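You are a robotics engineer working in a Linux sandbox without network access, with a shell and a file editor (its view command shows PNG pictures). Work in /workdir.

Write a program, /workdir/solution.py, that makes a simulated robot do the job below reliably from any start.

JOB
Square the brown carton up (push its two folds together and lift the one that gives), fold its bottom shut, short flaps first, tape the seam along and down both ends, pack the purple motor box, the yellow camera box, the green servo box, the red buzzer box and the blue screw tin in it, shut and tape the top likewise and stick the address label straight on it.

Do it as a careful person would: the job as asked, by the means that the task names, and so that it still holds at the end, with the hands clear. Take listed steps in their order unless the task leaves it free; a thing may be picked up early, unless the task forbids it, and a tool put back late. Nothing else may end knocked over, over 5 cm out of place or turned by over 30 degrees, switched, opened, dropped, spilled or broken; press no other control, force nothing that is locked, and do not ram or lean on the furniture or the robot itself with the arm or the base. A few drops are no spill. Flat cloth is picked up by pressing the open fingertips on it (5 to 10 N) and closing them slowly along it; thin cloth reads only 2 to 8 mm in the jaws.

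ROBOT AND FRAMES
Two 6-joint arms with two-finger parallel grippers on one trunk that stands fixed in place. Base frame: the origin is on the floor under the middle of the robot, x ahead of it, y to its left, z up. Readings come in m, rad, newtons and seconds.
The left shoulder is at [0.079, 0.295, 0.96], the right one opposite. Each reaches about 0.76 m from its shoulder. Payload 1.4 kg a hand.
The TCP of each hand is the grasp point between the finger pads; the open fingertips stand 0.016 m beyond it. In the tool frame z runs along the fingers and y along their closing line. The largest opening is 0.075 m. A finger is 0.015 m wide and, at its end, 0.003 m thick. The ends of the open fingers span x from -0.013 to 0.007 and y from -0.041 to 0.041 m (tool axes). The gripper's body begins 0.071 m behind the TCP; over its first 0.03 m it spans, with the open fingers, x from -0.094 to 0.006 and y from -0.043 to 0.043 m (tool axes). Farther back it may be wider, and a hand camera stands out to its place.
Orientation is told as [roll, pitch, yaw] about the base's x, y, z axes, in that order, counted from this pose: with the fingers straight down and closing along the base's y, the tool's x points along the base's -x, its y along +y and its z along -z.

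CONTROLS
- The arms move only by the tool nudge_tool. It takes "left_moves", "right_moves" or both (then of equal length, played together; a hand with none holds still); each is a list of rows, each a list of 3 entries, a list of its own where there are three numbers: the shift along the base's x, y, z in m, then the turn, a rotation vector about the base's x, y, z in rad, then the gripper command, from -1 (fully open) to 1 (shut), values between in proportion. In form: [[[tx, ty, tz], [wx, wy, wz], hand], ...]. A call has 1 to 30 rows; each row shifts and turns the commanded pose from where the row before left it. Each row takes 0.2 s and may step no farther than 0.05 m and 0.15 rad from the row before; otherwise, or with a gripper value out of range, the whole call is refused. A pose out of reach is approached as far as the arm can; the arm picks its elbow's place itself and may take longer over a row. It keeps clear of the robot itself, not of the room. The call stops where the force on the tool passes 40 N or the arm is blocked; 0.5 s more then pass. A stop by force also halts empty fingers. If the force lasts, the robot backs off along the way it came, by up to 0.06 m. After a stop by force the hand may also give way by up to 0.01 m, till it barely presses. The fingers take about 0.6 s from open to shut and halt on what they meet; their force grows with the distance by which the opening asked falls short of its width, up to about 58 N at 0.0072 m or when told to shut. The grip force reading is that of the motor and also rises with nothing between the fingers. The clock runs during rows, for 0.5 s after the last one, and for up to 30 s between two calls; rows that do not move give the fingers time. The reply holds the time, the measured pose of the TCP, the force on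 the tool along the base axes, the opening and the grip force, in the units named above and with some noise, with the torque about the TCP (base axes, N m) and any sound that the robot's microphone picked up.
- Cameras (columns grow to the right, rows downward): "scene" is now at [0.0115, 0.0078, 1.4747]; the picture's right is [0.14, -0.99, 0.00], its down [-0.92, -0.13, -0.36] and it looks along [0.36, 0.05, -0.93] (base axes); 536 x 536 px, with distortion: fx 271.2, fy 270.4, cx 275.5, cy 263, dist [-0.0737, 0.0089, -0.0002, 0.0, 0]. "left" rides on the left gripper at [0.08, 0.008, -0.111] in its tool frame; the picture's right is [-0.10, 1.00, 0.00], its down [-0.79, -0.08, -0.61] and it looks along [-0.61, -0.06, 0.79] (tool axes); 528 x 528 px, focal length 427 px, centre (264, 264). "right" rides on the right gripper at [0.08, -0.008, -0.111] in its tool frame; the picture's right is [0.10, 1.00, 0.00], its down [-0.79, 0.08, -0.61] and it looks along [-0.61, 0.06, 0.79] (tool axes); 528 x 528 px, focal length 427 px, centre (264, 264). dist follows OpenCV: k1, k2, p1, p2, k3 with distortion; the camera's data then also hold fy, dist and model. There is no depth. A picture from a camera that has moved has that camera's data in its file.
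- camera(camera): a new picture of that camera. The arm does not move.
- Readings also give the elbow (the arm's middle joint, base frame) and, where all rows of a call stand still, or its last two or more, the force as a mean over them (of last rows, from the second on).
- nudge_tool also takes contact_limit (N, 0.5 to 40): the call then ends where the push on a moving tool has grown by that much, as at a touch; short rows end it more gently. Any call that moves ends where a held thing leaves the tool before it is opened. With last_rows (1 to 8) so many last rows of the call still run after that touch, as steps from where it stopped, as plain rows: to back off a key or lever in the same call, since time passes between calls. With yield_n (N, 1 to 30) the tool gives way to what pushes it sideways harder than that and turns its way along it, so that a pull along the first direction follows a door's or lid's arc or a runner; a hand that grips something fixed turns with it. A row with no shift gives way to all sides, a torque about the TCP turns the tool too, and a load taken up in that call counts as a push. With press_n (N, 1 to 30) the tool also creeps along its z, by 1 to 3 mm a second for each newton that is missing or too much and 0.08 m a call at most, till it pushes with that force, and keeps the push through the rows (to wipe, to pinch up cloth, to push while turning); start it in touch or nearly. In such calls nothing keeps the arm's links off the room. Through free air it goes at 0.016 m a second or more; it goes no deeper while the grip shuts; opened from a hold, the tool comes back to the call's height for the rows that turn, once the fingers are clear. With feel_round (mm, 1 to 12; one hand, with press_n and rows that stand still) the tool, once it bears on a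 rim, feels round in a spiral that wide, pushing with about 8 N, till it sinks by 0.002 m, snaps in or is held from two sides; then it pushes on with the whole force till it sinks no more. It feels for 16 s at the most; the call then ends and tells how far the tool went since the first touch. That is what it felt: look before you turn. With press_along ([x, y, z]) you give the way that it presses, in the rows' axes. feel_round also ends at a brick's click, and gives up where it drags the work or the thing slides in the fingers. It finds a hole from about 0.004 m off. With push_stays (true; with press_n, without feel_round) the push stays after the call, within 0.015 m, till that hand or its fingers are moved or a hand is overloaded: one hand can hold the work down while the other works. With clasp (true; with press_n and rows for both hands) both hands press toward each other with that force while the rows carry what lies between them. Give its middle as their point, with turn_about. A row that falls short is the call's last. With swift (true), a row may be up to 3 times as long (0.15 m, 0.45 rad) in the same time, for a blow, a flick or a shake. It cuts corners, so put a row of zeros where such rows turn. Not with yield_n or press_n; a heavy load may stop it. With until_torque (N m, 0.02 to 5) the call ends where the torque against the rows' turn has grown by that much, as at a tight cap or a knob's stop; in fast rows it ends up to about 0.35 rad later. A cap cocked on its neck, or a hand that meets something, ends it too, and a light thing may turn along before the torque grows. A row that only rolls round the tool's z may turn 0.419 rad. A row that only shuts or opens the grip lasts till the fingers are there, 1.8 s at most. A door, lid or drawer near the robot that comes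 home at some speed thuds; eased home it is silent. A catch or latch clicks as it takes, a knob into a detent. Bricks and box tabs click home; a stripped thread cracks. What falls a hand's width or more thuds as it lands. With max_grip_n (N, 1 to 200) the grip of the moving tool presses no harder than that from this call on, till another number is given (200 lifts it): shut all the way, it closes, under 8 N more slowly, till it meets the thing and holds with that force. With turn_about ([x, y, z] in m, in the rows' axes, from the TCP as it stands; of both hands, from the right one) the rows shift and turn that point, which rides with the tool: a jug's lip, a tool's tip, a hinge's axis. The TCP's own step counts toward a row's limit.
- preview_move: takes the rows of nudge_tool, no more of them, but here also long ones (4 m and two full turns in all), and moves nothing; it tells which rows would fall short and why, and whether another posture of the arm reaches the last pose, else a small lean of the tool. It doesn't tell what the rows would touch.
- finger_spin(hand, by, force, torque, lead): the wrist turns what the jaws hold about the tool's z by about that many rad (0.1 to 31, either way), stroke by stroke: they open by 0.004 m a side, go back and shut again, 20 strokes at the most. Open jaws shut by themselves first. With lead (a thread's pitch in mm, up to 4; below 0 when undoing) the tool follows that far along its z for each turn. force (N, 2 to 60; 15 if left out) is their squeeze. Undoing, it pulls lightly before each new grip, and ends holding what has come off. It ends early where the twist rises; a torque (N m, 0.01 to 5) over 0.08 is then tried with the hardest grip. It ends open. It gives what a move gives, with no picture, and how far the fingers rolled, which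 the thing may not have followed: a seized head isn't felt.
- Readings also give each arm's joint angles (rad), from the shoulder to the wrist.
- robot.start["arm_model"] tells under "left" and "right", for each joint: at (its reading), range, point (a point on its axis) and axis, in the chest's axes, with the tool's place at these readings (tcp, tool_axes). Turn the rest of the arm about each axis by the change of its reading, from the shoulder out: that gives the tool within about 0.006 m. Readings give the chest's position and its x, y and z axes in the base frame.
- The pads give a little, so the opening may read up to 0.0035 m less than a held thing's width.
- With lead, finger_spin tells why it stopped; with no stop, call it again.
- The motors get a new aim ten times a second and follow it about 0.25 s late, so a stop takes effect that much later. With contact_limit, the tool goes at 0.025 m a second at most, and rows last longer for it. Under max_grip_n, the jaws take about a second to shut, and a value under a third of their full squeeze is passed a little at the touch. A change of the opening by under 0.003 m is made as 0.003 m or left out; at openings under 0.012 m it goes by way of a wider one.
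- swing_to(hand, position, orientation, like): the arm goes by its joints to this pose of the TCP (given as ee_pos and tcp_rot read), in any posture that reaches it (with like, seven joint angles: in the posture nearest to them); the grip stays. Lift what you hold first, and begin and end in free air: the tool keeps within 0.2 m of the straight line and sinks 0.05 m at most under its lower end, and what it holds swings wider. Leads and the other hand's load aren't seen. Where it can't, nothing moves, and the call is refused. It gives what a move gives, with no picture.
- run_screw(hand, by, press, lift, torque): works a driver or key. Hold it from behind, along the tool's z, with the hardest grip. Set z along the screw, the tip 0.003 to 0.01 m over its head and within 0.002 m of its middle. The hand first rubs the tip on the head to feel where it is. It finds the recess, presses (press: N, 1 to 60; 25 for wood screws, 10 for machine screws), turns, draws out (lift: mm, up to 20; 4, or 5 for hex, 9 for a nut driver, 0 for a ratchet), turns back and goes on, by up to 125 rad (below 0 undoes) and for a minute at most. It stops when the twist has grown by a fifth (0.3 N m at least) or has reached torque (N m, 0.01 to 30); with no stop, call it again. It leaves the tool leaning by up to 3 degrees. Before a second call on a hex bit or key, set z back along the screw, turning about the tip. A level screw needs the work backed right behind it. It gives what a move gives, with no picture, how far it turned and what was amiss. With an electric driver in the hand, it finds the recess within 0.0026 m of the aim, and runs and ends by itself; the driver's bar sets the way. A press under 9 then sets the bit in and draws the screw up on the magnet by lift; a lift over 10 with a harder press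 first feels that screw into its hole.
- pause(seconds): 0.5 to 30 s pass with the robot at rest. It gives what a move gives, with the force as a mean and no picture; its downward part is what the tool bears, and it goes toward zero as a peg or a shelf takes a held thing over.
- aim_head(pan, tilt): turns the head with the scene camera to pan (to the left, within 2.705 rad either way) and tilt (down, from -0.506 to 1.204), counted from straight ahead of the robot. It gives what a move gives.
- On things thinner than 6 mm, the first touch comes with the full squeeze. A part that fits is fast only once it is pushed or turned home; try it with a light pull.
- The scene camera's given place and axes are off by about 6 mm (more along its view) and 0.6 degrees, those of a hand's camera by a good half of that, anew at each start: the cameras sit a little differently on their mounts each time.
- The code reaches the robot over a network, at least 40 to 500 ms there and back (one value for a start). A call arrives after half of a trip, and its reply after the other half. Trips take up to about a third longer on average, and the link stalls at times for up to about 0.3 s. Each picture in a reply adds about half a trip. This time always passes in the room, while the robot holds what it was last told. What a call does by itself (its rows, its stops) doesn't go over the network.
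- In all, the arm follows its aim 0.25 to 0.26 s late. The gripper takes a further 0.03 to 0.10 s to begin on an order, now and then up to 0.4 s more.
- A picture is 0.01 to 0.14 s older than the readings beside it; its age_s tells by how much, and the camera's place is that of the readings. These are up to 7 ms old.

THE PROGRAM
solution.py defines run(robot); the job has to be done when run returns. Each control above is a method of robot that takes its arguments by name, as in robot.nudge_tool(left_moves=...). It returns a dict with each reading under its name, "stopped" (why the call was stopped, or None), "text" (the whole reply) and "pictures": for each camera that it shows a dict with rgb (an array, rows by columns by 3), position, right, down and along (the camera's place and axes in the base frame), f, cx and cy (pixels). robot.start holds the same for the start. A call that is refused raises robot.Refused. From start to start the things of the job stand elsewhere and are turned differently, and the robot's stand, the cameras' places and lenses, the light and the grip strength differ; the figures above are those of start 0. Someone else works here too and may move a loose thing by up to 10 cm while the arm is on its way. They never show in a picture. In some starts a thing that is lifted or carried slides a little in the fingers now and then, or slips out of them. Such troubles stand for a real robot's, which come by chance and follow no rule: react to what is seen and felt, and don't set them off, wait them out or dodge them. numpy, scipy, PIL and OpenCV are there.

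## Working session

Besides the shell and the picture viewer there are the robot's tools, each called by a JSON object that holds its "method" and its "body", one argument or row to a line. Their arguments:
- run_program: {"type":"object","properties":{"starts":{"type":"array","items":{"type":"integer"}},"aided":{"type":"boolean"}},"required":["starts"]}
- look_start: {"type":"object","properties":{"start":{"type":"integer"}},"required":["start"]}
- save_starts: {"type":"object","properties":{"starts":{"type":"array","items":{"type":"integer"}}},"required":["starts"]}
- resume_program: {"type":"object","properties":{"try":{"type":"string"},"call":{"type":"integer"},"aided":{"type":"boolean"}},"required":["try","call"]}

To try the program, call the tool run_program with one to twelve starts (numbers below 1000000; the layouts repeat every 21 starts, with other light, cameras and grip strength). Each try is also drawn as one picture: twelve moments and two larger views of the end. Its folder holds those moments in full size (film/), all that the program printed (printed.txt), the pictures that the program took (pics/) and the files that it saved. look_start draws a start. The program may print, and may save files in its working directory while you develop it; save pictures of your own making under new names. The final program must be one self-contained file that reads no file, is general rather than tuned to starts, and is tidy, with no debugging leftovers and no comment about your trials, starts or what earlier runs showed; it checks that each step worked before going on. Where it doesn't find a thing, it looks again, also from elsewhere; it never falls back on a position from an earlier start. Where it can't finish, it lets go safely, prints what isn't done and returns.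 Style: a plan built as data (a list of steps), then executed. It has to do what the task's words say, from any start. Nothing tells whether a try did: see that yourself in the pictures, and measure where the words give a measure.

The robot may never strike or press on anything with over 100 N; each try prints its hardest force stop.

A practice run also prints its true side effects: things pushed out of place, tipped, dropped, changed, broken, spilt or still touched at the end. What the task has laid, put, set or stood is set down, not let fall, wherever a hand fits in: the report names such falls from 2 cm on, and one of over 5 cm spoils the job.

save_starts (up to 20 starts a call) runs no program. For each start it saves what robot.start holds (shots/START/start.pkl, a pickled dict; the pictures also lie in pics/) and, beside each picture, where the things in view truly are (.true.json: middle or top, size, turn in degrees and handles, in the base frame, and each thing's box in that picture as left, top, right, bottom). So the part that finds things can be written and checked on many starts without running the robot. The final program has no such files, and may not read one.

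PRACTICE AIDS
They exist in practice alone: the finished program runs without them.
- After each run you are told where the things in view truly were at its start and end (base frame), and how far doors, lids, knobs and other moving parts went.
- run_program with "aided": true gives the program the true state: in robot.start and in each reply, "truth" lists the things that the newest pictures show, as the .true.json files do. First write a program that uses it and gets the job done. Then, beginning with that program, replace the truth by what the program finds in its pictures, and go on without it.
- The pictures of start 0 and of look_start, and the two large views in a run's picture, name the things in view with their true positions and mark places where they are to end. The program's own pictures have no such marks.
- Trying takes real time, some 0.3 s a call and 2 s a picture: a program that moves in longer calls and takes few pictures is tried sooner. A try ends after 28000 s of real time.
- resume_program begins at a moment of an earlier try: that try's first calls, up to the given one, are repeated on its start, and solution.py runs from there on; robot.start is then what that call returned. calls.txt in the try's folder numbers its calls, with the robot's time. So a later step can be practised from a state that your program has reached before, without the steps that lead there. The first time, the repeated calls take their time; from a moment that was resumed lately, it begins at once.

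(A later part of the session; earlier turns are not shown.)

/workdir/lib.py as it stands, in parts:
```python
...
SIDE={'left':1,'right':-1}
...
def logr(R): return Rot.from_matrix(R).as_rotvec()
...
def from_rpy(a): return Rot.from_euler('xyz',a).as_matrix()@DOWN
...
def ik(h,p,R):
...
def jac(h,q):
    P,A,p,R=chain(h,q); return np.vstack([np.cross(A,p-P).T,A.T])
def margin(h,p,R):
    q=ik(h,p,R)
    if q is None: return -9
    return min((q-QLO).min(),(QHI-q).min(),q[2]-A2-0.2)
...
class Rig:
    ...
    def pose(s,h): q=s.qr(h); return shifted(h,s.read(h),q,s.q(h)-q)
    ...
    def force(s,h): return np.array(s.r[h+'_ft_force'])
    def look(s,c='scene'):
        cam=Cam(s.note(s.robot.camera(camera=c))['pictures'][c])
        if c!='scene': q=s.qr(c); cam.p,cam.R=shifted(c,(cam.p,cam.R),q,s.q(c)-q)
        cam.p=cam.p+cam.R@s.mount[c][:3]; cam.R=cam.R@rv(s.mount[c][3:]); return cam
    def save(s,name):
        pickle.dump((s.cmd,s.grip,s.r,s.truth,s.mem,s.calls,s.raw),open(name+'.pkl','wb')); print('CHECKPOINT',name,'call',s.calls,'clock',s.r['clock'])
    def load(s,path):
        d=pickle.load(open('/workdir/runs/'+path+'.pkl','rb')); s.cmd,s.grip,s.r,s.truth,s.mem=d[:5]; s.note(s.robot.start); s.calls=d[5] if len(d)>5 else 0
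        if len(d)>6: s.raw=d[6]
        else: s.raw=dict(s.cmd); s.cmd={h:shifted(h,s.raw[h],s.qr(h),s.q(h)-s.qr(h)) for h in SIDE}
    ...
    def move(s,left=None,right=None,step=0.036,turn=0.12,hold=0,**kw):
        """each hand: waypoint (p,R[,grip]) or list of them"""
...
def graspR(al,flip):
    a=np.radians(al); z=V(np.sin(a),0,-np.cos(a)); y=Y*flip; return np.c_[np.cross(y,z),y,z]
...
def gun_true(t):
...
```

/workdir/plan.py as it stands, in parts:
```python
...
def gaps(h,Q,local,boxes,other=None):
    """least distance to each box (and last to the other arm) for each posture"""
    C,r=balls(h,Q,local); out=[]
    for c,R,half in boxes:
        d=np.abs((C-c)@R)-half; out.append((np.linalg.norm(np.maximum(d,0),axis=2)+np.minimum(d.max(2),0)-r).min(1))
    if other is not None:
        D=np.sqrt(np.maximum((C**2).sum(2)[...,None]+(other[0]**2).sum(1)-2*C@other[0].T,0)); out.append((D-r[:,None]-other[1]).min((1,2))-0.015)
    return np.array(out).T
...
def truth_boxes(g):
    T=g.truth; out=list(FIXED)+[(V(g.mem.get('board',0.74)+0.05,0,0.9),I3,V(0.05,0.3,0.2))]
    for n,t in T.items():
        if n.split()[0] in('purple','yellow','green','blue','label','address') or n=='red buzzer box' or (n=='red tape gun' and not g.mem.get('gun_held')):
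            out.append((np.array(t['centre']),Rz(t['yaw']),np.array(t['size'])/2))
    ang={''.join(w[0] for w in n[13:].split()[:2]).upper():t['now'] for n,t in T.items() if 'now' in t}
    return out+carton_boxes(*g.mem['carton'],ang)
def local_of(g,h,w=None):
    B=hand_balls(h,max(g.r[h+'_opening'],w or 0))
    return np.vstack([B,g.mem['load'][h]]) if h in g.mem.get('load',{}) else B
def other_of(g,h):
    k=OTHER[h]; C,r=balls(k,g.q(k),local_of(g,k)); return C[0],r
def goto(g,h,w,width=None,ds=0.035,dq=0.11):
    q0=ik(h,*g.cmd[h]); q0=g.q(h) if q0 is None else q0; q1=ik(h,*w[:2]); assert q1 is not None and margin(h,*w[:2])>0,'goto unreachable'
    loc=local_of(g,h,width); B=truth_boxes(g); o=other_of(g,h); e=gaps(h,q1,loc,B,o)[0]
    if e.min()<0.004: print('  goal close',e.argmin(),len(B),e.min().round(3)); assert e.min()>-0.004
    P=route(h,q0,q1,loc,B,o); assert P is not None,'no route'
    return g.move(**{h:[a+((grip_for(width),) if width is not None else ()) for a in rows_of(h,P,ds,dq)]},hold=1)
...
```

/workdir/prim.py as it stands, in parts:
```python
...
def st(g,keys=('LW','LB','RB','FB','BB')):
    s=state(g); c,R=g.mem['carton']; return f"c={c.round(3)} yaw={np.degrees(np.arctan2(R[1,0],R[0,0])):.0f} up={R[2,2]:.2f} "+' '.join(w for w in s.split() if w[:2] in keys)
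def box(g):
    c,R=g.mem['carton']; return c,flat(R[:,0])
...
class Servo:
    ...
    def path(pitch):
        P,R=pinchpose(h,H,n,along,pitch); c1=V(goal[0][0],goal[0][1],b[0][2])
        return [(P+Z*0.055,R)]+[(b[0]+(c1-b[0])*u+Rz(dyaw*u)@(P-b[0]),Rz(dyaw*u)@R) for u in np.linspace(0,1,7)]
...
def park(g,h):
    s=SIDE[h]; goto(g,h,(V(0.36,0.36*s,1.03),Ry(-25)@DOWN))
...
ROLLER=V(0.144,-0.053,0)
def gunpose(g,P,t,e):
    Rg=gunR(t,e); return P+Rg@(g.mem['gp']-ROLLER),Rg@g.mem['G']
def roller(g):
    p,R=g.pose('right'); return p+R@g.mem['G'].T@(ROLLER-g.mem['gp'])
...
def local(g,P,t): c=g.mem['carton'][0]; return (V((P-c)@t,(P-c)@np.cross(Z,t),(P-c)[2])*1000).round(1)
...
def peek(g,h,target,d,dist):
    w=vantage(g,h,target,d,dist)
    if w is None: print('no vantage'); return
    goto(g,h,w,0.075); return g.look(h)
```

{"method": "resume_program", "body": {
  "try": "058_start4",
  "call": 278,
  "aided": true
}}

```text
start 4: the program ran to its end; ended at 356 s after 43 calls; force stops 0; side effects: pc gun is still touched; picture: runs/059_start4/film.png
truly, at the start (base frame, m): brown carton middle [0.453, 0.122, 0.742], turned -90.0 degrees; purple motor box middle [0.457, 0.342, 0.764], turned 11.0 degrees; brown carton inside top [0.414, 0.122, 0.818], turned -90.0 degrees; yellow camera box middle [0.638, -0.199, 0.758], turned -35.0 degrees; green servo box middle [0.503, -0.2, 0.757], turned -158.0 degrees; red buzzer box middle [0.374, 0.324, 0.753], turned 97.0 degrees; blue screw tin middle [0.631, -0.108, 0.756], turned -2.0 degrees; address label middle [0.608, 0.371, 0.815], turned -114.0 degrees; brown carton left bottom flap middle [0.373, 0.157, 0.748], turned to 0.0 degrees (shut 90.0, open 0.0); brown carton front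 bottom flap middle [0.37, 0.122, 0.742], turned to 0.0 degrees (shut 90.0, open 0.0); brown carton left wall middle [0.453, 0.157, 0.748], turned to 2.0 degrees (shut 90.0, open 0.0); brown carton left top flap middle [0.533, 0.158, 0.748], turned to 0.0 degrees (shut 90.0, open 0.0); red tape gun middle [0.534, -0.318, 0.769], turned 3.0 degrees; brown carton front top flap middle [0.537, 0.122, 0.742], turned to 0.0 degrees (shut 90.0, open 0.0); brown carton back bottom flap middle [0.37, -0.028, 0.751], turned to 0.0 degrees (shut 90.0, open 0.0); brown carton back wall middle [0.454, -0.028, 0.751], turned to 178.0 degrees (shut 90.0, open 0.0)
truly, at the end (base frame, m): brown carton middle [0.463, -0.066, 0.861], turned -31.0 degrees; purple motor box middle [0.457, 0.342, 0.764], turned 11.0 degrees; brown carton inside top [0.502, 0.0, 0.901], turned -31.0 degrees; red buzzer box middle [0.374, 0.324, 0.753], turned 97.0 degrees; address label middle [0.608, 0.371, 0.815], turned -114.0 degrees; red tape gun middle [0.388, 0.063, 1.012], turned -46.0 degrees; brown carton left bottom flap middle [0.439, 0.039, 0.902], turned to 91.9 degrees (shut 90.0, open 0.0); brown carton left wall middle [0.406, 0.058, 0.861], turned to 90.3 degrees (shut 90.0, open 0.0); brown carton back bottom flap middle [0.522, 0.034, 0.908], turned to 88.4 degrees (shut 90.0, open 0.0); brown carton back wall middle [0.542, 0.066, 0.861], turned to 89.7 degrees (shut 90.0, open 0.0); brown carton front bottom flap middle [0.482, -0.033, 0.908], turned to 88.6 degrees (shut 90.0, open 0.0); brown carton left top flap middle [0.407, 0.058, 0.782], turned to 1.0 degrees (shut 90.0, open 0.0); brown carton back top flap middle [0.541, 0.066, 0.778], turned to 1.0 degrees (shut 90.0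, open 0.0); brown carton front top flap middle [0.463, -0.065, 0.778], turned to 0.8 degrees (shut 90.0, open 0.0); label feeder middle [0.632, 0.36, 0.777], turned -114.0 degrees
truly, parts that move: brown carton left bottom flap turns from 90 (shut) to 0 (open) degrees: 0 at the start, 0 to 92 on the way, 91.9 at the end; brown carton front bottom flap turns from 90 (shut) to 0 (open) degrees: 0 at the start, 0 to 88.9 on the way, 88.6 at the end; brown carton left wall turns from 90 (shut) to 0 (open) degrees: 2 at the start, 2 to 90.3 on the way, 90.3 at the end; brown carton left top flap turns from 90 (shut) to 0 (open) degrees: 0 at the start, 0 to 1.1 on the way, 1 at the end; brown carton front top flap turns from 90 (shut) to 0 (open) degrees: 0 at the start, 0 to 0.8 on the way, 0.8 at the end; brown carton back bottom flap turns from 90 (shut) to 0 (open) degrees: 0 at the start, 0 to 88.4 on the way, 88.4 at the end; brown carton back wall turns from 90 (shut) to 0 (open) degrees: 178 at the start, 89.7 to 178 on the way, 89.7 at the end; brown carton right bottom flap turns from 90 (shut) to 0 (open) degrees: 93.3 at the start, 93.3 to 93.3 on the way, 93.3 at the end
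[-0.0525 -0.0199  0.0093] [-1.3213 -3.6129 -1.7554]
  SOUND heard rip
0.04 [42.2 -2.3 60.3] [4.8 3.5 2.6] [-1.  0.  4.] c=[0.486 0.011 0.861] yaw=149 up=-1.00 BB=88 FB=89
  SOUND heard rip
0.06 [56.5  0.  60.9] [3.7 2.5 2.5] [-2.  1.  4.] c=[0.486 0.011 0.861] yaw=149 up=-1.00 BB=88 FB=89
  SOUND heard rip
0.08 [79.8  0.8 62. ] [ 1.1 -0.1  1.2] [-1.  1.  4.] c=[0.486 0.011 0.861] yaw=149 up=-1.00 BB=88 FB=89
  SOUND heard rip
0.1 [97.7  2.1 63.1] [ 0.4 -0.8  2.1] [-1.  2.  4.] c=[0.486 0.011 0.861] yaw=149 up=-1.00 BB=88 FB=89
0.11 [106.3   2.   63.8] [-0.7 -1.7  0.6] [-1.  2.  4.] c=[0.486 0.011 0.861] yaw=149 up=-1.00 BB=88 FB=89
CHECKPOINT a call 293 clock 341.7
30 [123.5   7.3  47.7] [ 0.2 -3.7 -3.6] [1. 2. 7.] c=[0.487 0.01  0.861] yaw=149 up=-1.00 BB=88 FB=89
60 [127.8   7.5  44.6] [-0.9 -3.7 -4.3] [3. 3. 9.] c=[0.487 0.01  0.861] yaw=149 up=-1.00 BB=88 FB=89
90 [128.1   7.9  41.3] [-0.5 -3.2 -3.2] [ 4.  3. 10.] c=[0.487 0.01  0.861] yaw=149 up=-1.00 BB=88 FB=89
0.035 [126.2  12.   29.6] [ 0.2 -0.8 -1.5] [ 4.  4. 12.] c=[0.487 0.01  0.861] yaw=149 up=-1.00 BB=88 FB=89
0.02 [125.6  11.4  15.9] [-0.7  0.7 -1.7] [ 5.  5. 13.] c=[0.487 0.01  0.861] yaw=149 up=-1.00 BB=88 FB=89
0.008 [126.5  10.1   4.9] [-1.1  0.1 -1.8] [ 5.  5. 13.] c=[0.487 0.01  0.861] yaw=149 up=-1.00 BB=88 FB=89
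0 [126.1  10.5  -3.5] [-0.6  0.5 -1.9] [ 5.  5. 14.] c=[0.487 0.01  0.861] yaw=149 up=-1.00 BB=88 FB=89
CHECKPOINT b call 309 clock 349.2
52 [126.    5.3  -1.5] [-0.9  0.6 -6.6] [ 5.  4. 14.] c=[0.488 0.01  0.861] yaw=149 up=-1.00 BB=88 FB=89
60 [127.2   9.6  -2.5] [-0.1  1.6 -7.5] [ 5.  4. 15.] c=[0.49  0.009 0.861] yaw=150 up=-1.00 BB=88 FB=89
68 [128.3  11.   -1.7] [-0.8  0.7 -7.4] [ 4.  4. 15.] c=[0.498 0.003 0.861] yaw=149 up=-1.00 BB=88 FB=89
  SOUND heard snap
76 [138.3  10.7   2.2] [-3.8 -4.6 -6.4] [ 4.  5. 14.] c=[0.502 0.    0.861] yaw=149 up=-1.00 BB=88 FB=89
CHECKPOINT c call 321 clock 355.7
```

```bash
cd /workdir; CROP=180,110,200 python see.py 4 400 '*left' | cat 
```

```text
/workdir/runs/059_start4 26 pics
```

View /workdir/v/a.png

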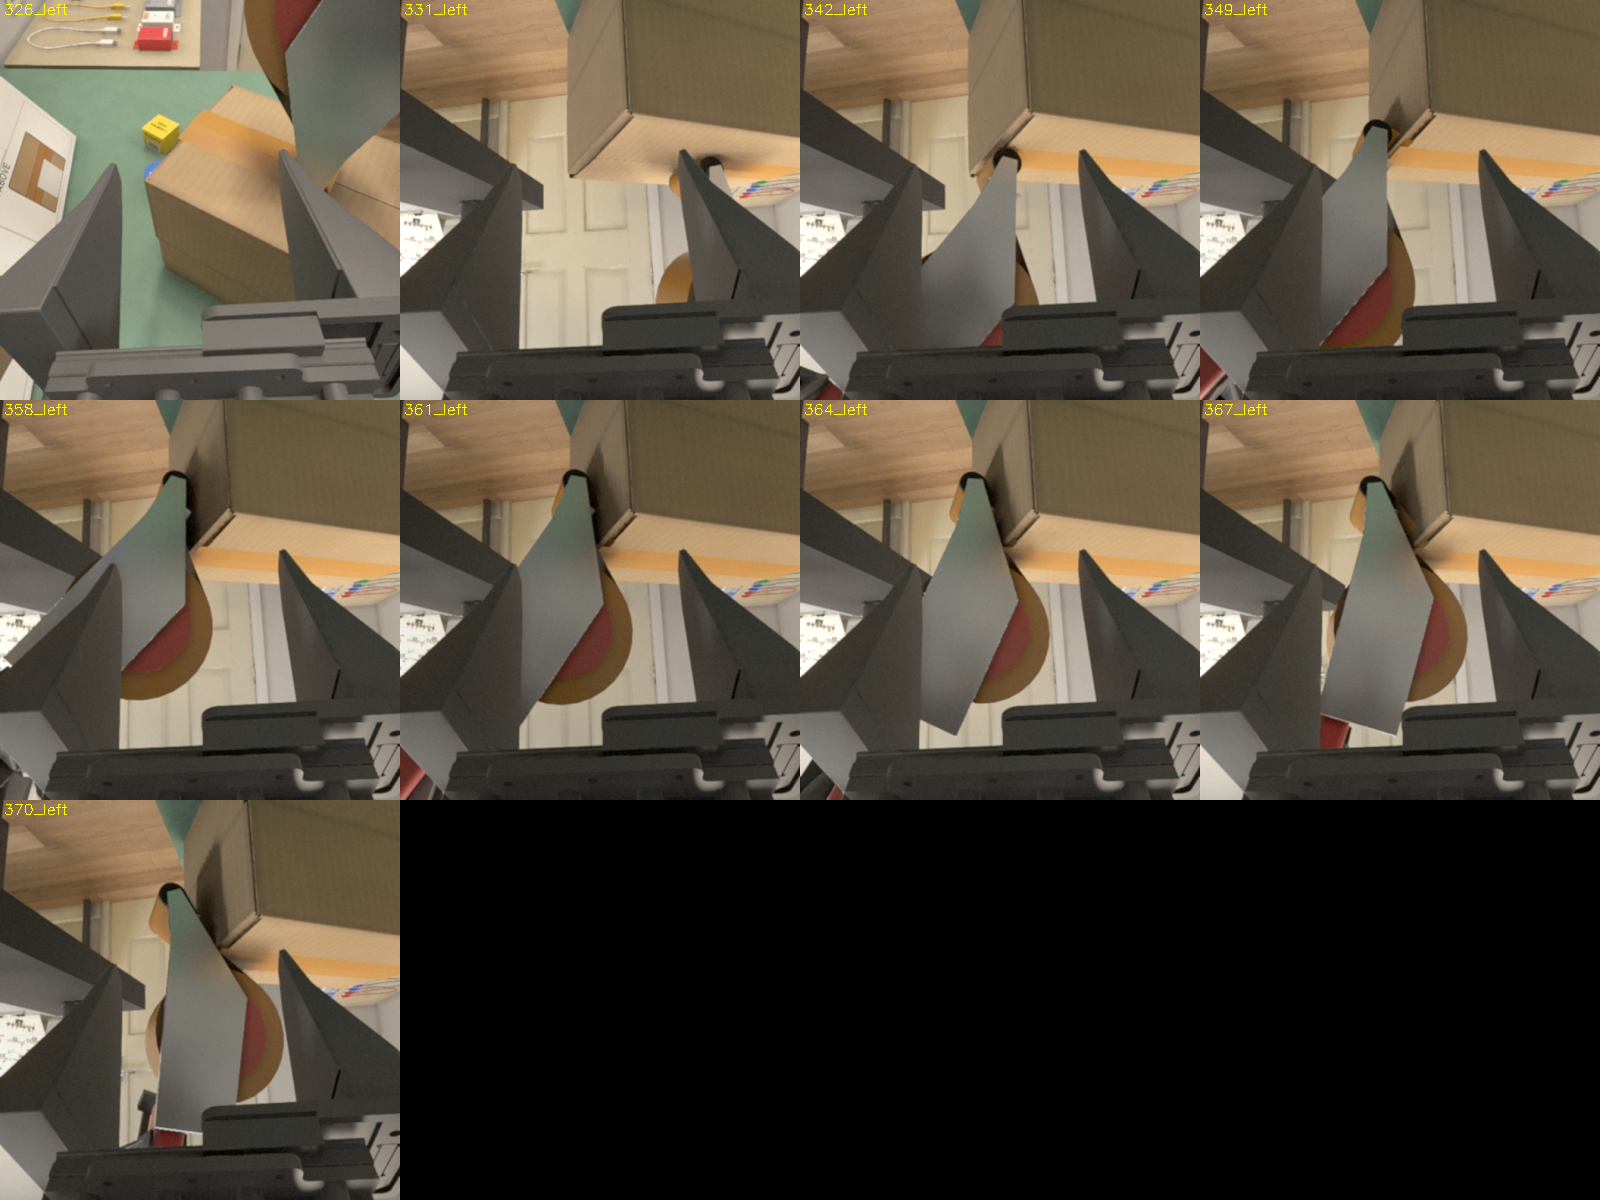

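```bash
cd /workdir; cat > solution.py <<'EOF'
import sys; sys.path.insert(0,'/workdir')
from prim import *
def run(robot):
    g=Rig(robot); g.load('059_start4/c'); c,t=box(g)
    p,R=g.cmd['right']; g.move(right=[(p+t*0.03,R)],step=0.01); g.look('left'); g.move(right=[(p+t*0.03+Z*0.08,R)]); g.look('left')
    goto(g,'right',gunpose(g,V(0.5,-0.3,0.9),t,50)); print(st(g)); c,t=box(g); n=np.cross(t,Z)
    peek(g,'left',c+t*0.112+Z*0.02,-t*0.6-n*0.6-Z*0.4,0.2)
    peek(g,'left',c-t*0.112+Z*0.02,t*0.4-n*0.8-Z*0.3,0.22)
    park(g,'left'); g.look(); g.save('a')
EOF
```

```text
(no output)
```

{"method": "resume_program", "body": {
  "try": "059_start4",
  "call": 321,
  "aided": true
}}

```text
start 4: the program ran to its end; ended at 370 s after 10 calls; force stops 0; side effects: pc gun is still touched; picture: runs/060_start4/film.png
truly, at the start (base frame, m): brown carton middle [0.453, 0.122, 0.742], turned -90.0 degrees; purple motor box middle [0.457, 0.342, 0.764], turned 11.0 degrees; brown carton inside top [0.414, 0.122, 0.818], turned -90.0 degrees; yellow camera box middle [0.638, -0.199, 0.758], turned -35.0 degrees; green servo box middle [0.503, -0.2, 0.757], turned -158.0 degrees; red buzzer box middle [0.374, 0.324, 0.753], turned 97.0 degrees; blue screw tin middle [0.631, -0.108, 0.756], turned -2.0 degrees; address label middle [0.608, 0.371, 0.815], turned -114.0 degrees; brown carton left bottom flap middle [0.373, 0.157, 0.748], turned to 0.0 degrees (shut 90.0, open 0.0); brown carton front bottom flap middle [0.37, 0.122, 0.742], turned to 0.0 degrees (shut 90.0, open 0.0); brown carton left wall middle [0.453, 0.157, 0.748], turned to 2.0 degrees (shut 90.0, open 0.0); brown carton left top flap middle [0.533, 0.158, 0.748],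 turned to 0.0 degrees (shut 90.0, open 0.0); red tape gun middle [0.534, -0.318, 0.769], turned 3.0 degrees; brown carton front top flap middle [0.537, 0.122, 0.742], turned to 0.0 degrees (shut 90.0, open 0.0); brown carton back bottom flap middle [0.37, -0.028, 0.751], turned to 0.0 degrees (shut 90.0, open 0.0); brown carton back wall middle [0.454, -0.028, 0.751], turned to 178.0 degrees (shut 90.0, open 0.0)
truly, at the end (base frame, m): brown carton middle [0.463, -0.066, 0.861], turned -31.0 degrees; purple motor box middle [0.457, 0.342, 0.764], turned 11.0 degrees; brown carton inside top [0.502, 0.0, 0.901], turned -31.0 degrees; yellow camera box middle [0.638, -0.199, 0.758], turned -35.0 degrees; green servo box middle [0.503, -0.2, 0.757], turned -158.0 degrees; red buzzer box middle [0.374, 0.324, 0.753], turned 97.0 degrees; address label middle [0.608, 0.371, 0.815], turned -114.0 degrees; red tape gun middle [0.441, -0.276, 1.021], turned -36.0 degrees; brown carton front bottom flap middle [0.482, -0.033, 0.908], turned to 88.5 degrees (shut 90.0, open 0.0); brown carton left bottom flap middle [0.439, 0.039, 0.902], turned to 91.9 degrees (shut 90.0, open 0.0); brown carton front top flap middle [0.463, -0.065, 0.778], turned to 0.8 degrees (shut 90.0, open 0.0); brown carton back bottom flap middle [0.522, 0.034, 0.908], turned to 88.4 degrees (shut 90.0, open 0.0); brown carton left wall middle [0.406, 0.058, 0.861], turned to 90.3 degrees (shut 90.0, open 0.0); label feeder middle [0.632, 0.36, 0.777], turned -114.0 degrees; brown carton back wall middle [0.542, 0.066, 0.861], turned to 89.7 degrees (shut 90.0, open 0.0); brown carton left top flap middle [0.407, 0.058, 0.782], turned to 1.0 degrees (shut 90.0, open 0.0)
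truly, parts that move: brown carton left bottom flap turns from 90 (shut) to 0 (open) degrees: 0 at the start, 0 to 92 on the way, 91.9 at the end; brown carton front bottom flap turns from 90 (shut) to 0 (open) degrees: 0 at the start, 0 to 88.7 on the way, 88.5 at the end; brown carton left wall turns from 90 (shut) to 0 (open) degrees: 2 at the start, 2 to 90.3 on the way, 90.3 at the end; brown carton left top flap turns from 90 (shut) to 0 (open) degrees: 0 at the start, 0 to 1 on the way, 1 at the end; brown carton front top flap turns from 90 (shut) to 0 (open) degrees: 0 at the start, 0 to 0.8 on the way, 0.8 at the end; brown carton back bottom flap turns from 90 (shut) to 0 (open) degrees: 0 at the start, 0 to 88.4 on the way, 88.4 at the end; brown carton back wall turns from 90 (shut) to 0 (open) degrees: 178 at the start, 89.7 to 178 on the way, 89.7 at the end; brown carton right bottom flap turns from 90 (shut) to 0 (open) degrees: 93.3 at the start, 93.1 to 93.3 on the way, 93.1 at the end
c=[0.502 0.    0.861] yaw=149 up=-1.00 LW=90 LB=92 BB=88 FB=88
no vantage
CHECKPOINT a call 331 clock 370.3
```

```bash
cd /workdir; CROP=200,140,160 python see.py 3 530 1: 
```

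```text
/workdir/runs/060_start4 6 pics
```

View /workdir/v/a.png

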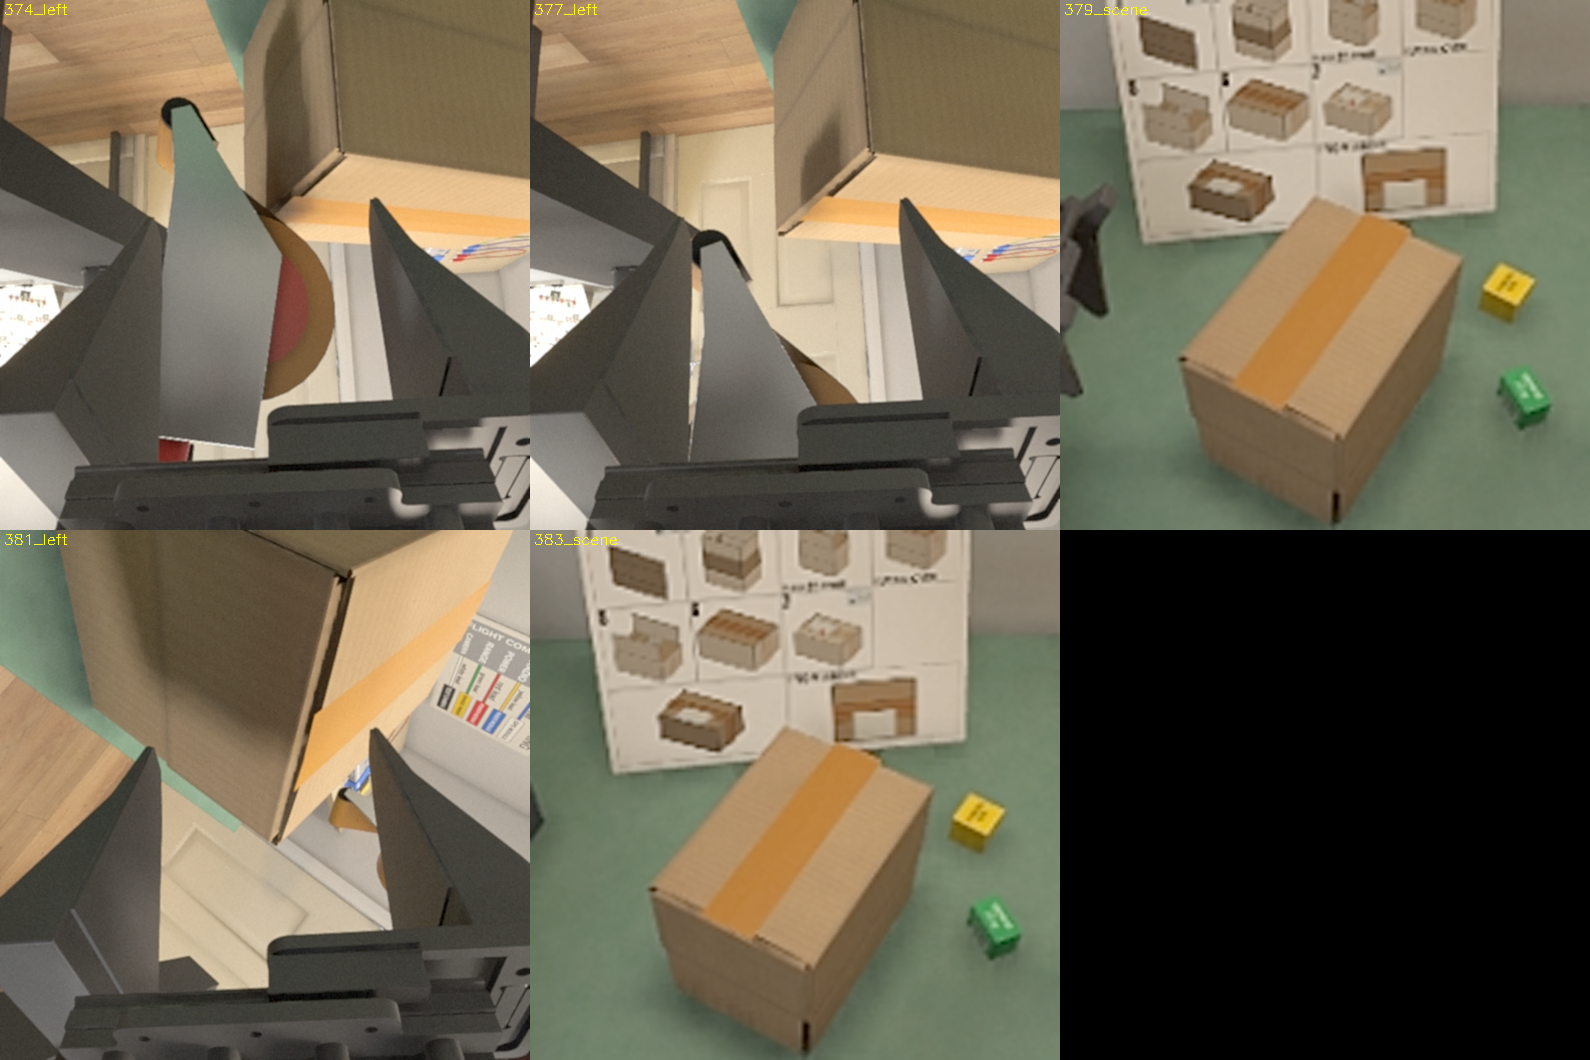

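```bash
cd /workdir
cat > t14.py <<'EOF'
from lib import *
D=pickle.load(open('runs/052_start4/cal.pkl','rb'))[0]+pickle.load(open('runs/053_start4/cal.pkl','rb'))[0]
for h in SIDE:
    E=[d for d in D if d[0]==h]; e=np.array([d[3]-d[4]['qc'] for d in E]); tau=np.array([jac(h,d[3]).T@np.r_[d[4][h+'_ft_force'],d[4][h+'_ft_torque']] for d in E])
    for j in range(6):
        c=np.polyfit(e[:,j],tau[:,j],1); print(h,j,c.round(2),'tau std',tau[:,j].std().round(3),'res',(tau[:,j]-np.polyval(c,e[:,j])).std().round(3))
import glob
for f in sorted(glob.glob('runs/05[4-9]*/?.pkl'))+['runs/060_start4/a.pkl']:
    d=pickle.load(open(f,'rb')); r=d[2]
    if not d[4].get('gun_held'): continue
    h='right'; q=ik(h,np.array(r[h+'_ee_pos']),from_rpy(r[h+'_tcp_rot'])); qc=ik(h,*d[6][h]); tau=jac(h,q).T@np.r_[r[h+'_ft_force'],r[h+'_ft_torque']]
    print(f[5:],((q-qc)*1000).round(),tau.round(2))
EOF
python t14.py
```

```text
left 0 [2.78 0.02] tau std 0.672 res 0.672
left 1 [25.11  0.01] tau std 0.576 res 0.559
left 2 [88.2   0.14] tau std 1.045 res 0.897
left 3 [-22.63   0.11] tau std 0.742 res 0.703
left 4 [0.88 0.04] tau std 0.288 res 0.288
left 5 [4.31 0.01] tau std 0.14 res 0.135
right 0 [38.15 -0.04] tau std 0.681 res 0.677
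right 1 [56.75  0.14] tau std 0.744 res 0.664
right 2 [35.96 -0.08] tau std 1.09 res 1.069
right 3 [-20.32  -0.01] tau std 0.783 res 0.747
right 4 [-4.38  0.01] tau std 0.347 res 0.343
right 5 [ 5.56 -0.01] tau std 0.132 res 0.122
054_start4/d.pkl [  0.  11.   7. -35.  40.   1.] [ 0.2   2.31  0.99 -0.47  0.69 -0.02]
055_start4/a.pkl [ 1. 10. -1. 81.  3.  9.] [-0.84  1.92  0.24 -0.36  0.53 -0.04]
056_start4/a.pkl [ -4.  13.  -2.  50.  38. -28.] [-1.45  1.7  -0.69 -1.17  0.82 -0.51]
056_start4/b.pkl [-1. -2. 12. 26. 34. -9.] [ 0.49  3.17  4.05  2.5  -0.2   0.15]
056_start4/c.pkl [ -2.   4.  -2.  20.  -5. -13.] [-1.01 -0.3  -1.65 -1.26  0.38 -0.24]
058_start4/a.pkl [ -3.  -1.  -4. -10.  -2. -28.] [-0.89 -1.05 -2.27 -1.4   0.31 -0.37]
059_start4/a.pkl [ -1.  -6.  -3.  12.   3. -21.] [-0.05 -0.45  0.04  0.14  0.21 -0.3 ]
059_start4/b.pkl [  2.  -2.   1.  75. -14.  35.] [ 0.35  0.92  0.77  0.34 -0.28  0.29]
059_start4/c.pkl [ 3.  1.  7. 43. 11.  7.] [ 0.04  2.12  3.64  1.96 -0.05  0.2 ]
060_start4/a.pkl [ 4.  5. -2. 89. 29. 42.] [-0.45  1.57  1.14  0.44  0.46  0.31]
```

```bash
cd /workdir; cat > solution.py <<'EOF'
import sys; sys.path.insert(0,'/workdir')
from prim import *
def run(robot):
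    g=Rig(robot); g.load('060_start4/a'); h='right'; rng=np.random.default_rng(3); D=[]; n=0
    while n<12:
        w=gunpose(g,V(0.5,-0.25,0.9)+rng.uniform(-1,1,3)*V(0.15,0.2,0.08),Rz(rng.uniform(110,190))@X,rng.uniform(10,85)); w=(w[0],rv(rng.normal(0,0.25,3))@w[1])
        if margin(h,*w)<0.2 or gaps(h,ik(h,*w),local_of(g,h),truth_boxes(g),other_of(g,h)).min()<0.04: continue
        n+=1; goto(g,h,w); q=ik(h,*w); dq=rng.choice([-0.04,0.04],6)
        for s in(1,-1):
            g.move(right=[fk(h,q+s*dq),w],hold=3,turn=0.04); g.look('right'); D.append((q,g.q(h),g.force(h),g.r['right_ft_torque'],g.pose(h),g.truth['red tape gun']))
    pickle.dump((D,g.mem),open('d.pkl','wb'))
EOF
cat > t15.py <<'EOF'
from prim import *
import glob
D,mem=pickle.load(open(sorted(glob.glob('runs/*/d.pkl'))[-1],'rb')); h='right'
e=np.array([d[1]-d[0] for d in D]); print('fric',(np.abs(e[::2]-e[1::2]).mean(0)*500).round(1)); e=(e[::2]+e[1::2])/2
from scipy.optimize import least_squares
def tau(d,com):
    p,R=d[4]; r=R@mem['G'].T@(com-mem['gp']); F=-Z; return jac(h,d[1]).T@np.r_[F,np.cross(r,F)]
s=least_squares(lambda x:(np.array([tau(d,x[:3]) for d in D[::2]])*x[3:]-e).ravel()/np.tile(V(2,3,3,4,4,4)/1e3,len(e)),np.r_[0,0,0,[0.1]*6]); print(s.x,s.fun.reshape(-1,6).std(0)); print(np.mean([d[2] for d in D],0))
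for d in D:
    cg,Rg=gun_true(d[5]); p,R=d[4]; print(((R.T@(cg+Rg@ROLLER-p))*1000).round(),np.degrees(logr(Rg.T@R@graspR(20,-1).T)).round(1),(R.T@Z).round(1),d[5]['tilt'])
EOF
```

```text
(no output)
```

{"method": "resume_program", "body": {
  "try": "060_start4",
  "call": 331,
  "aided": true
}}

```text
start 4: the program ran to its end; ended at 455 s after 60 calls; force stops 0; side effects: pc gun is still touched; picture: runs/061_start4/film.png
truly, at the start (base frame, m): brown carton middle [0.453, 0.122, 0.742], turned -90.0 degrees; purple motor box middle [0.457, 0.342, 0.764], turned 11.0 degrees; brown carton inside top [0.414, 0.122, 0.818], turned -90.0 degrees; yellow camera box middle [0.638, -0.199, 0.758], turned -35.0 degrees; green servo box middle [0.503, -0.2, 0.757], turned -158.0 degrees; red buzzer box middle [0.374, 0.324, 0.753], turned 97.0 degrees; blue screw tin middle [0.631, -0.108, 0.756], turned -2.0 degrees; address label middle [0.608, 0.371, 0.815], turned -114.0 degrees; brown carton left bottom flap middle [0.373, 0.157, 0.748], turned to 0.0 degrees (shut 90.0, open 0.0); brown carton front bottom flap middle [0.37, 0.122, 0.742], turned to 0.0 degrees (shut 90.0, open 0.0); brown carton left wall middle [0.453, 0.157, 0.748], turned to 2.0 degrees (shut 90.0, open 0.0); brown carton left top flap middle [0.533, 0.158, 0.748], turned to 0.0 degrees (shut 90.0, open 0.0); red tape gun middle [0.534, -0.318, 0.769], turned 3.0 degrees; brown carton front top flap middle [0.537, 0.122, 0.742], turned to 0.0 degrees (shut 90.0, open 0.0); brown carton back bottom flap middle [0.37, -0.028, 0.751], turned to 0.0 degrees (shut 90.0, open 0.0); brown carton back wall middle [0.454, -0.028, 0.751], turned to 178.0 degrees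 (shut 90.0, open 0.0)
truly, at the end (base frame, m): brown carton middle [0.463, -0.066, 0.861], turned -31.0 degrees; purple motor box middle [0.457, 0.342, 0.764], turned 11.0 degrees; brown carton inside top [0.502, 0.0, 0.901], turned -31.0 degrees; yellow camera box middle [0.638, -0.199, 0.758], turned -35.0 degrees; green servo box middle [0.503, -0.2, 0.757], turned -158.0 degrees; red buzzer box middle [0.374, 0.324, 0.753], turned 97.0 degrees; address label middle [0.608, 0.371, 0.815], turned -114.0 degrees; red tape gun middle [0.423, -0.158, 1.074], turned -88.0 degrees; brown carton front bottom flap middle [0.482, -0.033, 0.908], turned to 88.5 degrees (shut 90.0, open 0.0); brown carton left bottom flap middle [0.439, 0.039, 0.902], turned to 91.9 degrees (shut 90.0, open 0.0); brown carton back bottom flap middle [0.522, 0.034, 0.908], turned to 88.4 degrees (shut 90.0, open 0.0); brown carton left wall middle [0.406, 0.058, 0.861], turned to 90.3 degrees (shut 90.0, open 0.0); brown carton back wall middle [0.542, 0.066, 0.861], turned to 89.7 degrees (shut 90.0, open 0.0); brown carton front top flap middle [0.463, -0.065, 0.778], turned to 0.8 degrees (shut 90.0, open 0.0); label feeder middle [0.632, 0.36, 0.777], turned -114.0 degrees; brown carton left top flap middle [0.407, 0.058, 0.782], turned to 1.0 degrees (shut 90.0, open 0.0)
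truly, parts that move: brown carton left bottom flap turns from 90 (shut) to 0 (open) degrees: 0 at the start, 0 to 91.9 on the way, 91.9 at the end; brown carton front bottom flap turns from 90 (shut) to 0 (open) degrees: 0 at the start, 0 to 88.6 on the way, 88.5 at the end; brown carton left wall turns from 90 (shut) to 0 (open) degrees: 2 at the start, 2 to 90.3 on the way, 90.3 at the end; brown carton left top flap turns from 90 (shut) to 0 (open) degrees: 0 at the start, 0 to 1 on the way, 1 at the end; brown carton front top flap turns from 90 (shut) to 0 (open) degrees: 0 at the start, 0 to 0.8 on the way, 0.8 at the end; brown carton back bottom flap turns from 90 (shut) to 0 (open) degrees: 0 at the start, 0 to 88.4 on the way, 88.4 at the end; brown carton back wall turns from 90 (shut) to 0 (open) degrees: 178 at the start, 89.7 to 178 on the way, 89.7 at the end; brown carton back top flap turns from 90 (shut) to 0 (open) degrees: 1 at the start, 1 to 1 on the way, 1 at the end
```

```bash
cd /workdir; python t15.py
```

```text
fric [ 1.4  3.6  2.6 11.4 10.   8.4]
[-0.0503 -0.0117  0.0559  0.048   0.0067  0.0148  0.4611  0.4908  0.762 ] [0.816  0.4759 0.7933 0.6014 0.5062 0.4329]
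[ 0.275   0.0458 -4.2708]
[177.  29.  89.] [-0.7 -4.1 -0.2] [-0.5 -0.8 -0.3] 89
[179.  27.  89.] [-0.5 -4.3 -0.9] [-0.5 -0.8 -0.2] 89
[179.  24.  89.] [-1.  -3.7 -1.2] [-0.4 -0.8 -0.4] 79
[180.  27.  87.] [-1.2 -3.9 -0.5] [-0.4 -0.8 -0.4] 78
[177.  27.  89.] [-0.2 -4.1 -0.7] [-0.6 -0.7 -0.2] 94
[178.  26.  86.] [-0.3 -4.  -0.9] [-0.6 -0.7 -0.2] 94
[176.  28.  89.] [-0.3 -3.8 -1.2] [-0.9 -0.4 -0.3] 96
[176.  33.  89.] [ 0.4 -4.  -0.8] [-0.9 -0.4 -0.2] 97
[177.  29.  88.] [ 0.5 -3.9 -1.2] [-0.4 -0.9 -0.3] 81
[ 163. -118.   57.] [160.1  27.8  -5.3] [-0.4 -0.9 -0.3] 82
[173.  27.  88.] [-1.5 -4.6 -1. ] [-0.9 -0.3 -0.4] 91
[172.  30.  90.] [-0.5 -4.8 -0.3] [-0.9 -0.3 -0.4] 92
[179.  30.  90.] [-0.8 -3.7 -1.4] [-0.6 -0.8 -0.2] 92
[ 147. -117.   88.] [-171.   -31.5    6.1] [-0.6 -0.8 -0.2] 93
[170.  36.  90.] [-1.2 -4.8 -1.4] [-0.6 -0.7 -0.4] 87
[171.  37.  89.] [-1.7 -4.4 -0.4] [-0.7 -0.7 -0.3] 89
[178.  23.  87.] [-1.2 -3.8 -1.3] [-0.8 -0.6 -0.3] 92
[177.  26.  88.] [-0.  -3.9 -1. ] [-0.8 -0.5 -0.3] 90
[180.  33.  90.] [ 0.5 -4.1 -0.6] [-0.6 -0.8  0.1] 107
[181.  30.  90.] [ 0.3 -4.1 -0.8] [-0.6 -0.8  0.1] 109
[172.  32.  89.] [ 0.2 -4.3 -0.3] [-0.7 -0.5 -0.4] 85
[172.  30.  88.] [-0.5 -4.2 -0.4] [-0.8 -0.5 -0.4] 87
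[173.  29.  87.] [-1.5 -3.7 -1.1] [-0.7 -0.1 -0.7] 68
[175.  27.  83.] [ 0.4 -3.5 -1.3] [-0.7 -0.2 -0.7] 68
```

```bash
cd /workdir; cat > t15.py <<'EOF'
from prim import *
import glob
D,mem=pickle.load(open(sorted(glob.glob('runs/*/d.pkl'))[-1],'rb')); h='right'
e=np.array([d[1]-d[0] for d in D]); e=(e[::2]+e[1::2])/2
from scipy.optimize import least_squares
def tau(d,com):
    p,R=d[4]; r=R@mem['G'].T@(com-mem['gp']); F=-Z*4.3; return jac(h,d[1]).T@np.r_[F,np.cross(r,F)]
s=least_squares(lambda x:(np.array([tau(d,x[:3]) for d in D[::2]])*x[[3,3,4,5,5,5]]-e).ravel()/np.tile(V(2,3,3,4,4,4)/1e3,len(e)),np.r_[0,0,0,[0.1]*3]); print(s.x,1/s.x[3:],s.fun.reshape(-1,6).std(0),mem['gp'])
print(np.c_[e[:,1:3]*1000,[tau(d,s.x[:3])[1:3] for d in D[::2]]].round(1))
EOF
python t15.py
```

```text
[ 0.062   0.0025 -0.0114  0.0012  0.0029  0.0685] [823.3874 350.8278  14.591 ] [0.816  0.5079 0.7199 1.4924 0.6445 0.7035] [-0.0525 -0.0199  0.0093]
[[ 1.   6.   2.   2.2]
 [ 1.8  8.7  1.9  2.2]
 [ 4.8  3.9  2.3  2.3]
 [ 0.6  4.4  1.8  2.2]
 [ 2.3  6.5  2.   2.4]
 [ 3.8  3.8  1.7  1.8]
 [ 0.3  4.   1.6  2.2]
 [ 4.5 -0.1  0.9  1.2]
 [ 2.4  7.4  2.   2. ]
 [ 3.   8.7  2.4  2.2]
 [ 3.1  9.4  2.3  2.2]
 [ 0.7  6.1  1.6  1.6]]
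```

```bash
cd /workdir; cat >> prim.py <<'EOF'
SOFT=1/V(400,700,340,11,11.5,12)
def wrench(h,q,r,F): return jac(h,q).T@np.r_[F,np.cross(r,F)]
def loaded(g,w,F=np.zeros(3)):
    """command that makes the gun rest at pose w while the roller is pushed with F"""
    h='right'; q=ik(h,*w); M=w[1]@g.mem['G'].T
    dq=V(0.02,0.0067,0.0148,0.461,0.491,0.762)*wrench(h,q,M@V(0.002,0.008,0.047),-Z)+SOFT*wrench(h,q,M@(ROLLER-g.mem['gp']),F)
    return fk(h,q-dq)
class Roll:
    def __init__(s,g,c,t): s.g,s.c,s.t,s.b=g,c,t,np.zeros(3)
    def go(s,S,z,e,a=None,F=0,gain=0.6,**kw):
        n=np.zeros(3) if a is None else s.t*np.sin(np.radians(a))+Z*np.cos(np.radians(a)); P=s.c+s.t*S+Z*z
        s.g.move(right=loaded(s.g,gunpose(s.g,P+s.b,s.t,e),n*F),step=0.008,turn=0.05,**kw); s.e=roller(s.g)-P; s.b=np.clip(s.b-gain*(s.e-n*(n@s.e)),-0.015,0.015)
EOF
cat > solution.py <<'EOF'
import sys; sys.path.insert(0,'/workdir')
from prim import *
def run(robot):
    g=Rig(robot); g.load('059_start4/a'); c,t=box(g); r=Roll(g,c,t)
    def info(tag): print(tag,local(g,roller(g),t),(r.b*1000).round(),st(g,()))
    r.go(0.11,0.0595,45,0,1.0); info(0)
    for a in(20,45,70,90): r.go(0.112+0.012*np.sin(np.radians(a)),0.047+0.012*np.cos(np.radians(a)),42,a,0.5); info(a)
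    for k,z in enumerate((0.04,0.03,0.02,0.01,0,-0.01)): r.go(0.124-0.002*k,z,42,90,0.5); info(z)
    g.look('left'); g.save('b')
    for e in(52,60,68,76): r.go(0.114,-0.01,e,90,0.3); info(e)
    p,R=g.cmd['right']; g.move(right=[(p+t*0.03,R),(p+t*0.03+Z*0.09,R)],step=0.01); g.look('left')
    goto(g,'right',gunpose(g,V(0.5,-0.3,0.9),t,50)); print(st(g)); g.save('c')
EOF
```

```text
(no output)
```

{"method": "resume_program", "body": {
  "try": "059_start4",
  "call": 293,
  "aided": true
}}

```text
start 4: the program ran to its end; ended at 367 s after 35 calls; force stops 0; side effects: pc gun is still touched; picture: runs/062_start4/film.png
truly, at the start (base frame, m): brown carton middle [0.453, 0.122, 0.742], turned -90.0 degrees; purple motor box middle [0.457, 0.342, 0.764], turned 11.0 degrees; brown carton inside top [0.414, 0.122, 0.818], turned -90.0 degrees; yellow camera box middle [0.638, -0.199, 0.758], turned -35.0 degrees; green servo box middle [0.503, -0.2, 0.757], turned -158.0 degrees; red buzzer box middle [0.374, 0.324, 0.753], turned 97.0 degrees; blue screw tin middle [0.631, -0.108, 0.756], turned -2.0 degrees; address label middle [0.608, 0.371, 0.815], turned -114.0 degrees; brown carton left bottom flap middle [0.373, 0.157, 0.748], turned to 0.0 degrees (shut 90.0, open 0.0); brown carton front bottom flap middle [0.37, 0.122, 0.742], turned to 0.0 degrees (shut 90.0, open 0.0); brown carton left wall middle [0.453, 0.157, 0.748], turned to 2.0 degrees (shut 90.0, open 0.0); brown carton left top flap middle [0.533, 0.158, 0.748], turned to 0.0 degrees (shut 90.0, open 0.0); red tape gun middle [0.534, -0.318, 0.769], turned 3.0 degrees; brown carton front top flap middle [0.537, 0.122, 0.742], turned to 0.0 degrees (shut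 90.0, open 0.0); brown carton back bottom flap middle [0.37, -0.028, 0.751], turned to 0.0 degrees (shut 90.0, open 0.0); brown carton back wall middle [0.454, -0.028, 0.751], turned to 178.0 degrees (shut 90.0, open 0.0)
truly, at the end (base frame, m): brown carton middle [0.489, -0.081, 0.861], turned -30.0 degrees; purple motor box middle [0.457, 0.342, 0.764], turned 11.0 degrees; brown carton inside top [0.527, -0.015, 0.901], turned -30.0 degrees; yellow camera box middle [0.638, -0.199, 0.758], turned -35.0 degrees; green servo box middle [0.503, -0.2, 0.757], turned -158.0 degrees; red buzzer box middle [0.374, 0.324, 0.753], turned 97.0 degrees; address label middle [0.608, 0.371, 0.815], turned -114.0 degrees; red tape gun middle [0.444, -0.279, 1.014], turned -35.0 degrees; brown carton left wall middle [0.43, 0.041, 0.861], turned to 90.3 degrees (shut 90.0, open 0.0); brown carton left bottom flap middle [0.463, 0.022, 0.902], turned to 91.8 degrees (shut 90.0, open 0.0); brown carton back bottom flap middle [0.545, 0.019, 0.908], turned to 88.3 degrees (shut 90.0, open 0.0); brown carton back wall middle [0.564, 0.052, 0.861], turned to 89.7 degrees (shut 90.0, open 0.0); brown carton left top flap middle [0.43, 0.041, 0.782], turned to 1.0 degrees (shut 90.0, open 0.0); brown carton front bottom flap middle [0.508, -0.048, 0.908], turned to 88.5 degrees (shut 90.0, open 0.0); brown carton back top flap middle [0.564, 0.052, 0.778], turned to 1.0 degrees (shut 90.0, open 0.0); label feeder middle [0.632, 0.36, 0.777], turned -114.0 degrees
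truly, parts that move: brown carton left bottom flap turns from 90 (shut) to 0 (open) degrees: 0 at the start, 0 to 92 on the way, 91.8 at the end; brown carton front bottom flap turns from 90 (shut) to 0 (open) degrees: 0 at the start, 0 to 88.7 on the way, 88.5 at the end; brown carton left wall turns from 90 (shut) to 0 (open) degrees: 2 at the start, 2 to 90.3 on the way, 90.3 at the end; brown carton left top flap turns from 90 (shut) to 0 (open) degrees: 0 at the start, 0 to 1 on the way, 1 at the end; brown carton front top flap turns from 90 (shut) to 0 (open) degrees: 0 at the start, 0 to 0.8 on the way, 0.8 at the end; brown carton back bottom flap turns from 90 (shut) to 0 (open) degrees: 0 at the start, 0 to 88.4 on the way, 88.3 at the end; brown carton back wall turns from 90 (shut) to 0 (open) degrees: 178 at the start, 89.7 to 178 on the way, 89.7 at the end; brown carton right bottom flap turns from 90 (shut) to 0 (open) degrees: 93.3 at the start, 93.3 to 93.3 on the way, 93.3 at the end
0 [104.2   0.8  65.4] [-3.  2.  0.] c=[0.486 0.011 0.861] yaw=149 up=-1.00 
20 [123.8   1.8  54.8] [2. 1. 2.] c=[0.486 0.011 0.861] yaw=149 up=-1.00 
45 [122.    0.   55.7] [2. 1. 2.] c=[0.486 0.011 0.861] yaw=149 up=-1.00 
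70 [123.4   0.7  52.2] [2. 1. 2.] c=[0.486 0.011 0.861] yaw=149 up=-1.00 
90 [124.1   0.   48.6] [2. 1. 1.] c=[0.486 0.011 0.861] yaw=149 up=-1.00 
0.04 [122.7   0.3  40.4] [2. 1. 0.] c=[0.487 0.01  0.861] yaw=149 up=-1.00 
0.03 [122.1   0.3  31.5] [ 2.  1. -1.] c=[0.487 0.01  0.861] yaw=149 up=-1.00 
0.02 [119.    1.3  21.1] [ 3.  2. -1.] c=[0.49  0.008 0.861] yaw=150 up=-1.00 
0.01 [119.2   0.6  10.1] [ 3.  3. -1.] c=[0.493 0.006 0.861] yaw=150 up=-1.00 
0 [120.8  -0.9  -0.6] [ 3.  3. -1.] c=[0.495 0.005 0.861] yaw=150 up=-1.00 
-0.01 [121.3  -1.1 -10.3] [ 3.  3. -1.] c=[0.497 0.004 0.861] yaw=150 up=-1.00 
CHECKPOINT b call 316 clock 353.7
52 [119.1  -7.6  -6.6] [ 1. -1. -3.] c=[0.502 0.001 0.861] yaw=150 up=-1.00 
60 [125.1  -5.2  -9.6] [-0. -3. -3.] c=[ 0.508 -0.003  0.861] yaw=150 up=-1.00 
68 [132.1  -4.9  -9.7] [-1. -5. -3.] c=[ 0.517 -0.009  0.861] yaw=150 up=-1.00 
76 [141.3  -4.8  -7.8] [-2. -7. -5.] c=[ 0.527 -0.014  0.861] yaw=150 up=-1.00 
  SOUND heard snap
c=[ 0.527 -0.014  0.862] yaw=150 up=-1.00 LW=90 LB=92 BB=88 FB=88
CHECKPOINT c call 328 clock 367.1
```

```bash
cd /workdir; CROP=200,140,160 python see.py 4 400 '*left' -1: 
```

```text
/workdir/runs/062_start4 19 pics
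```

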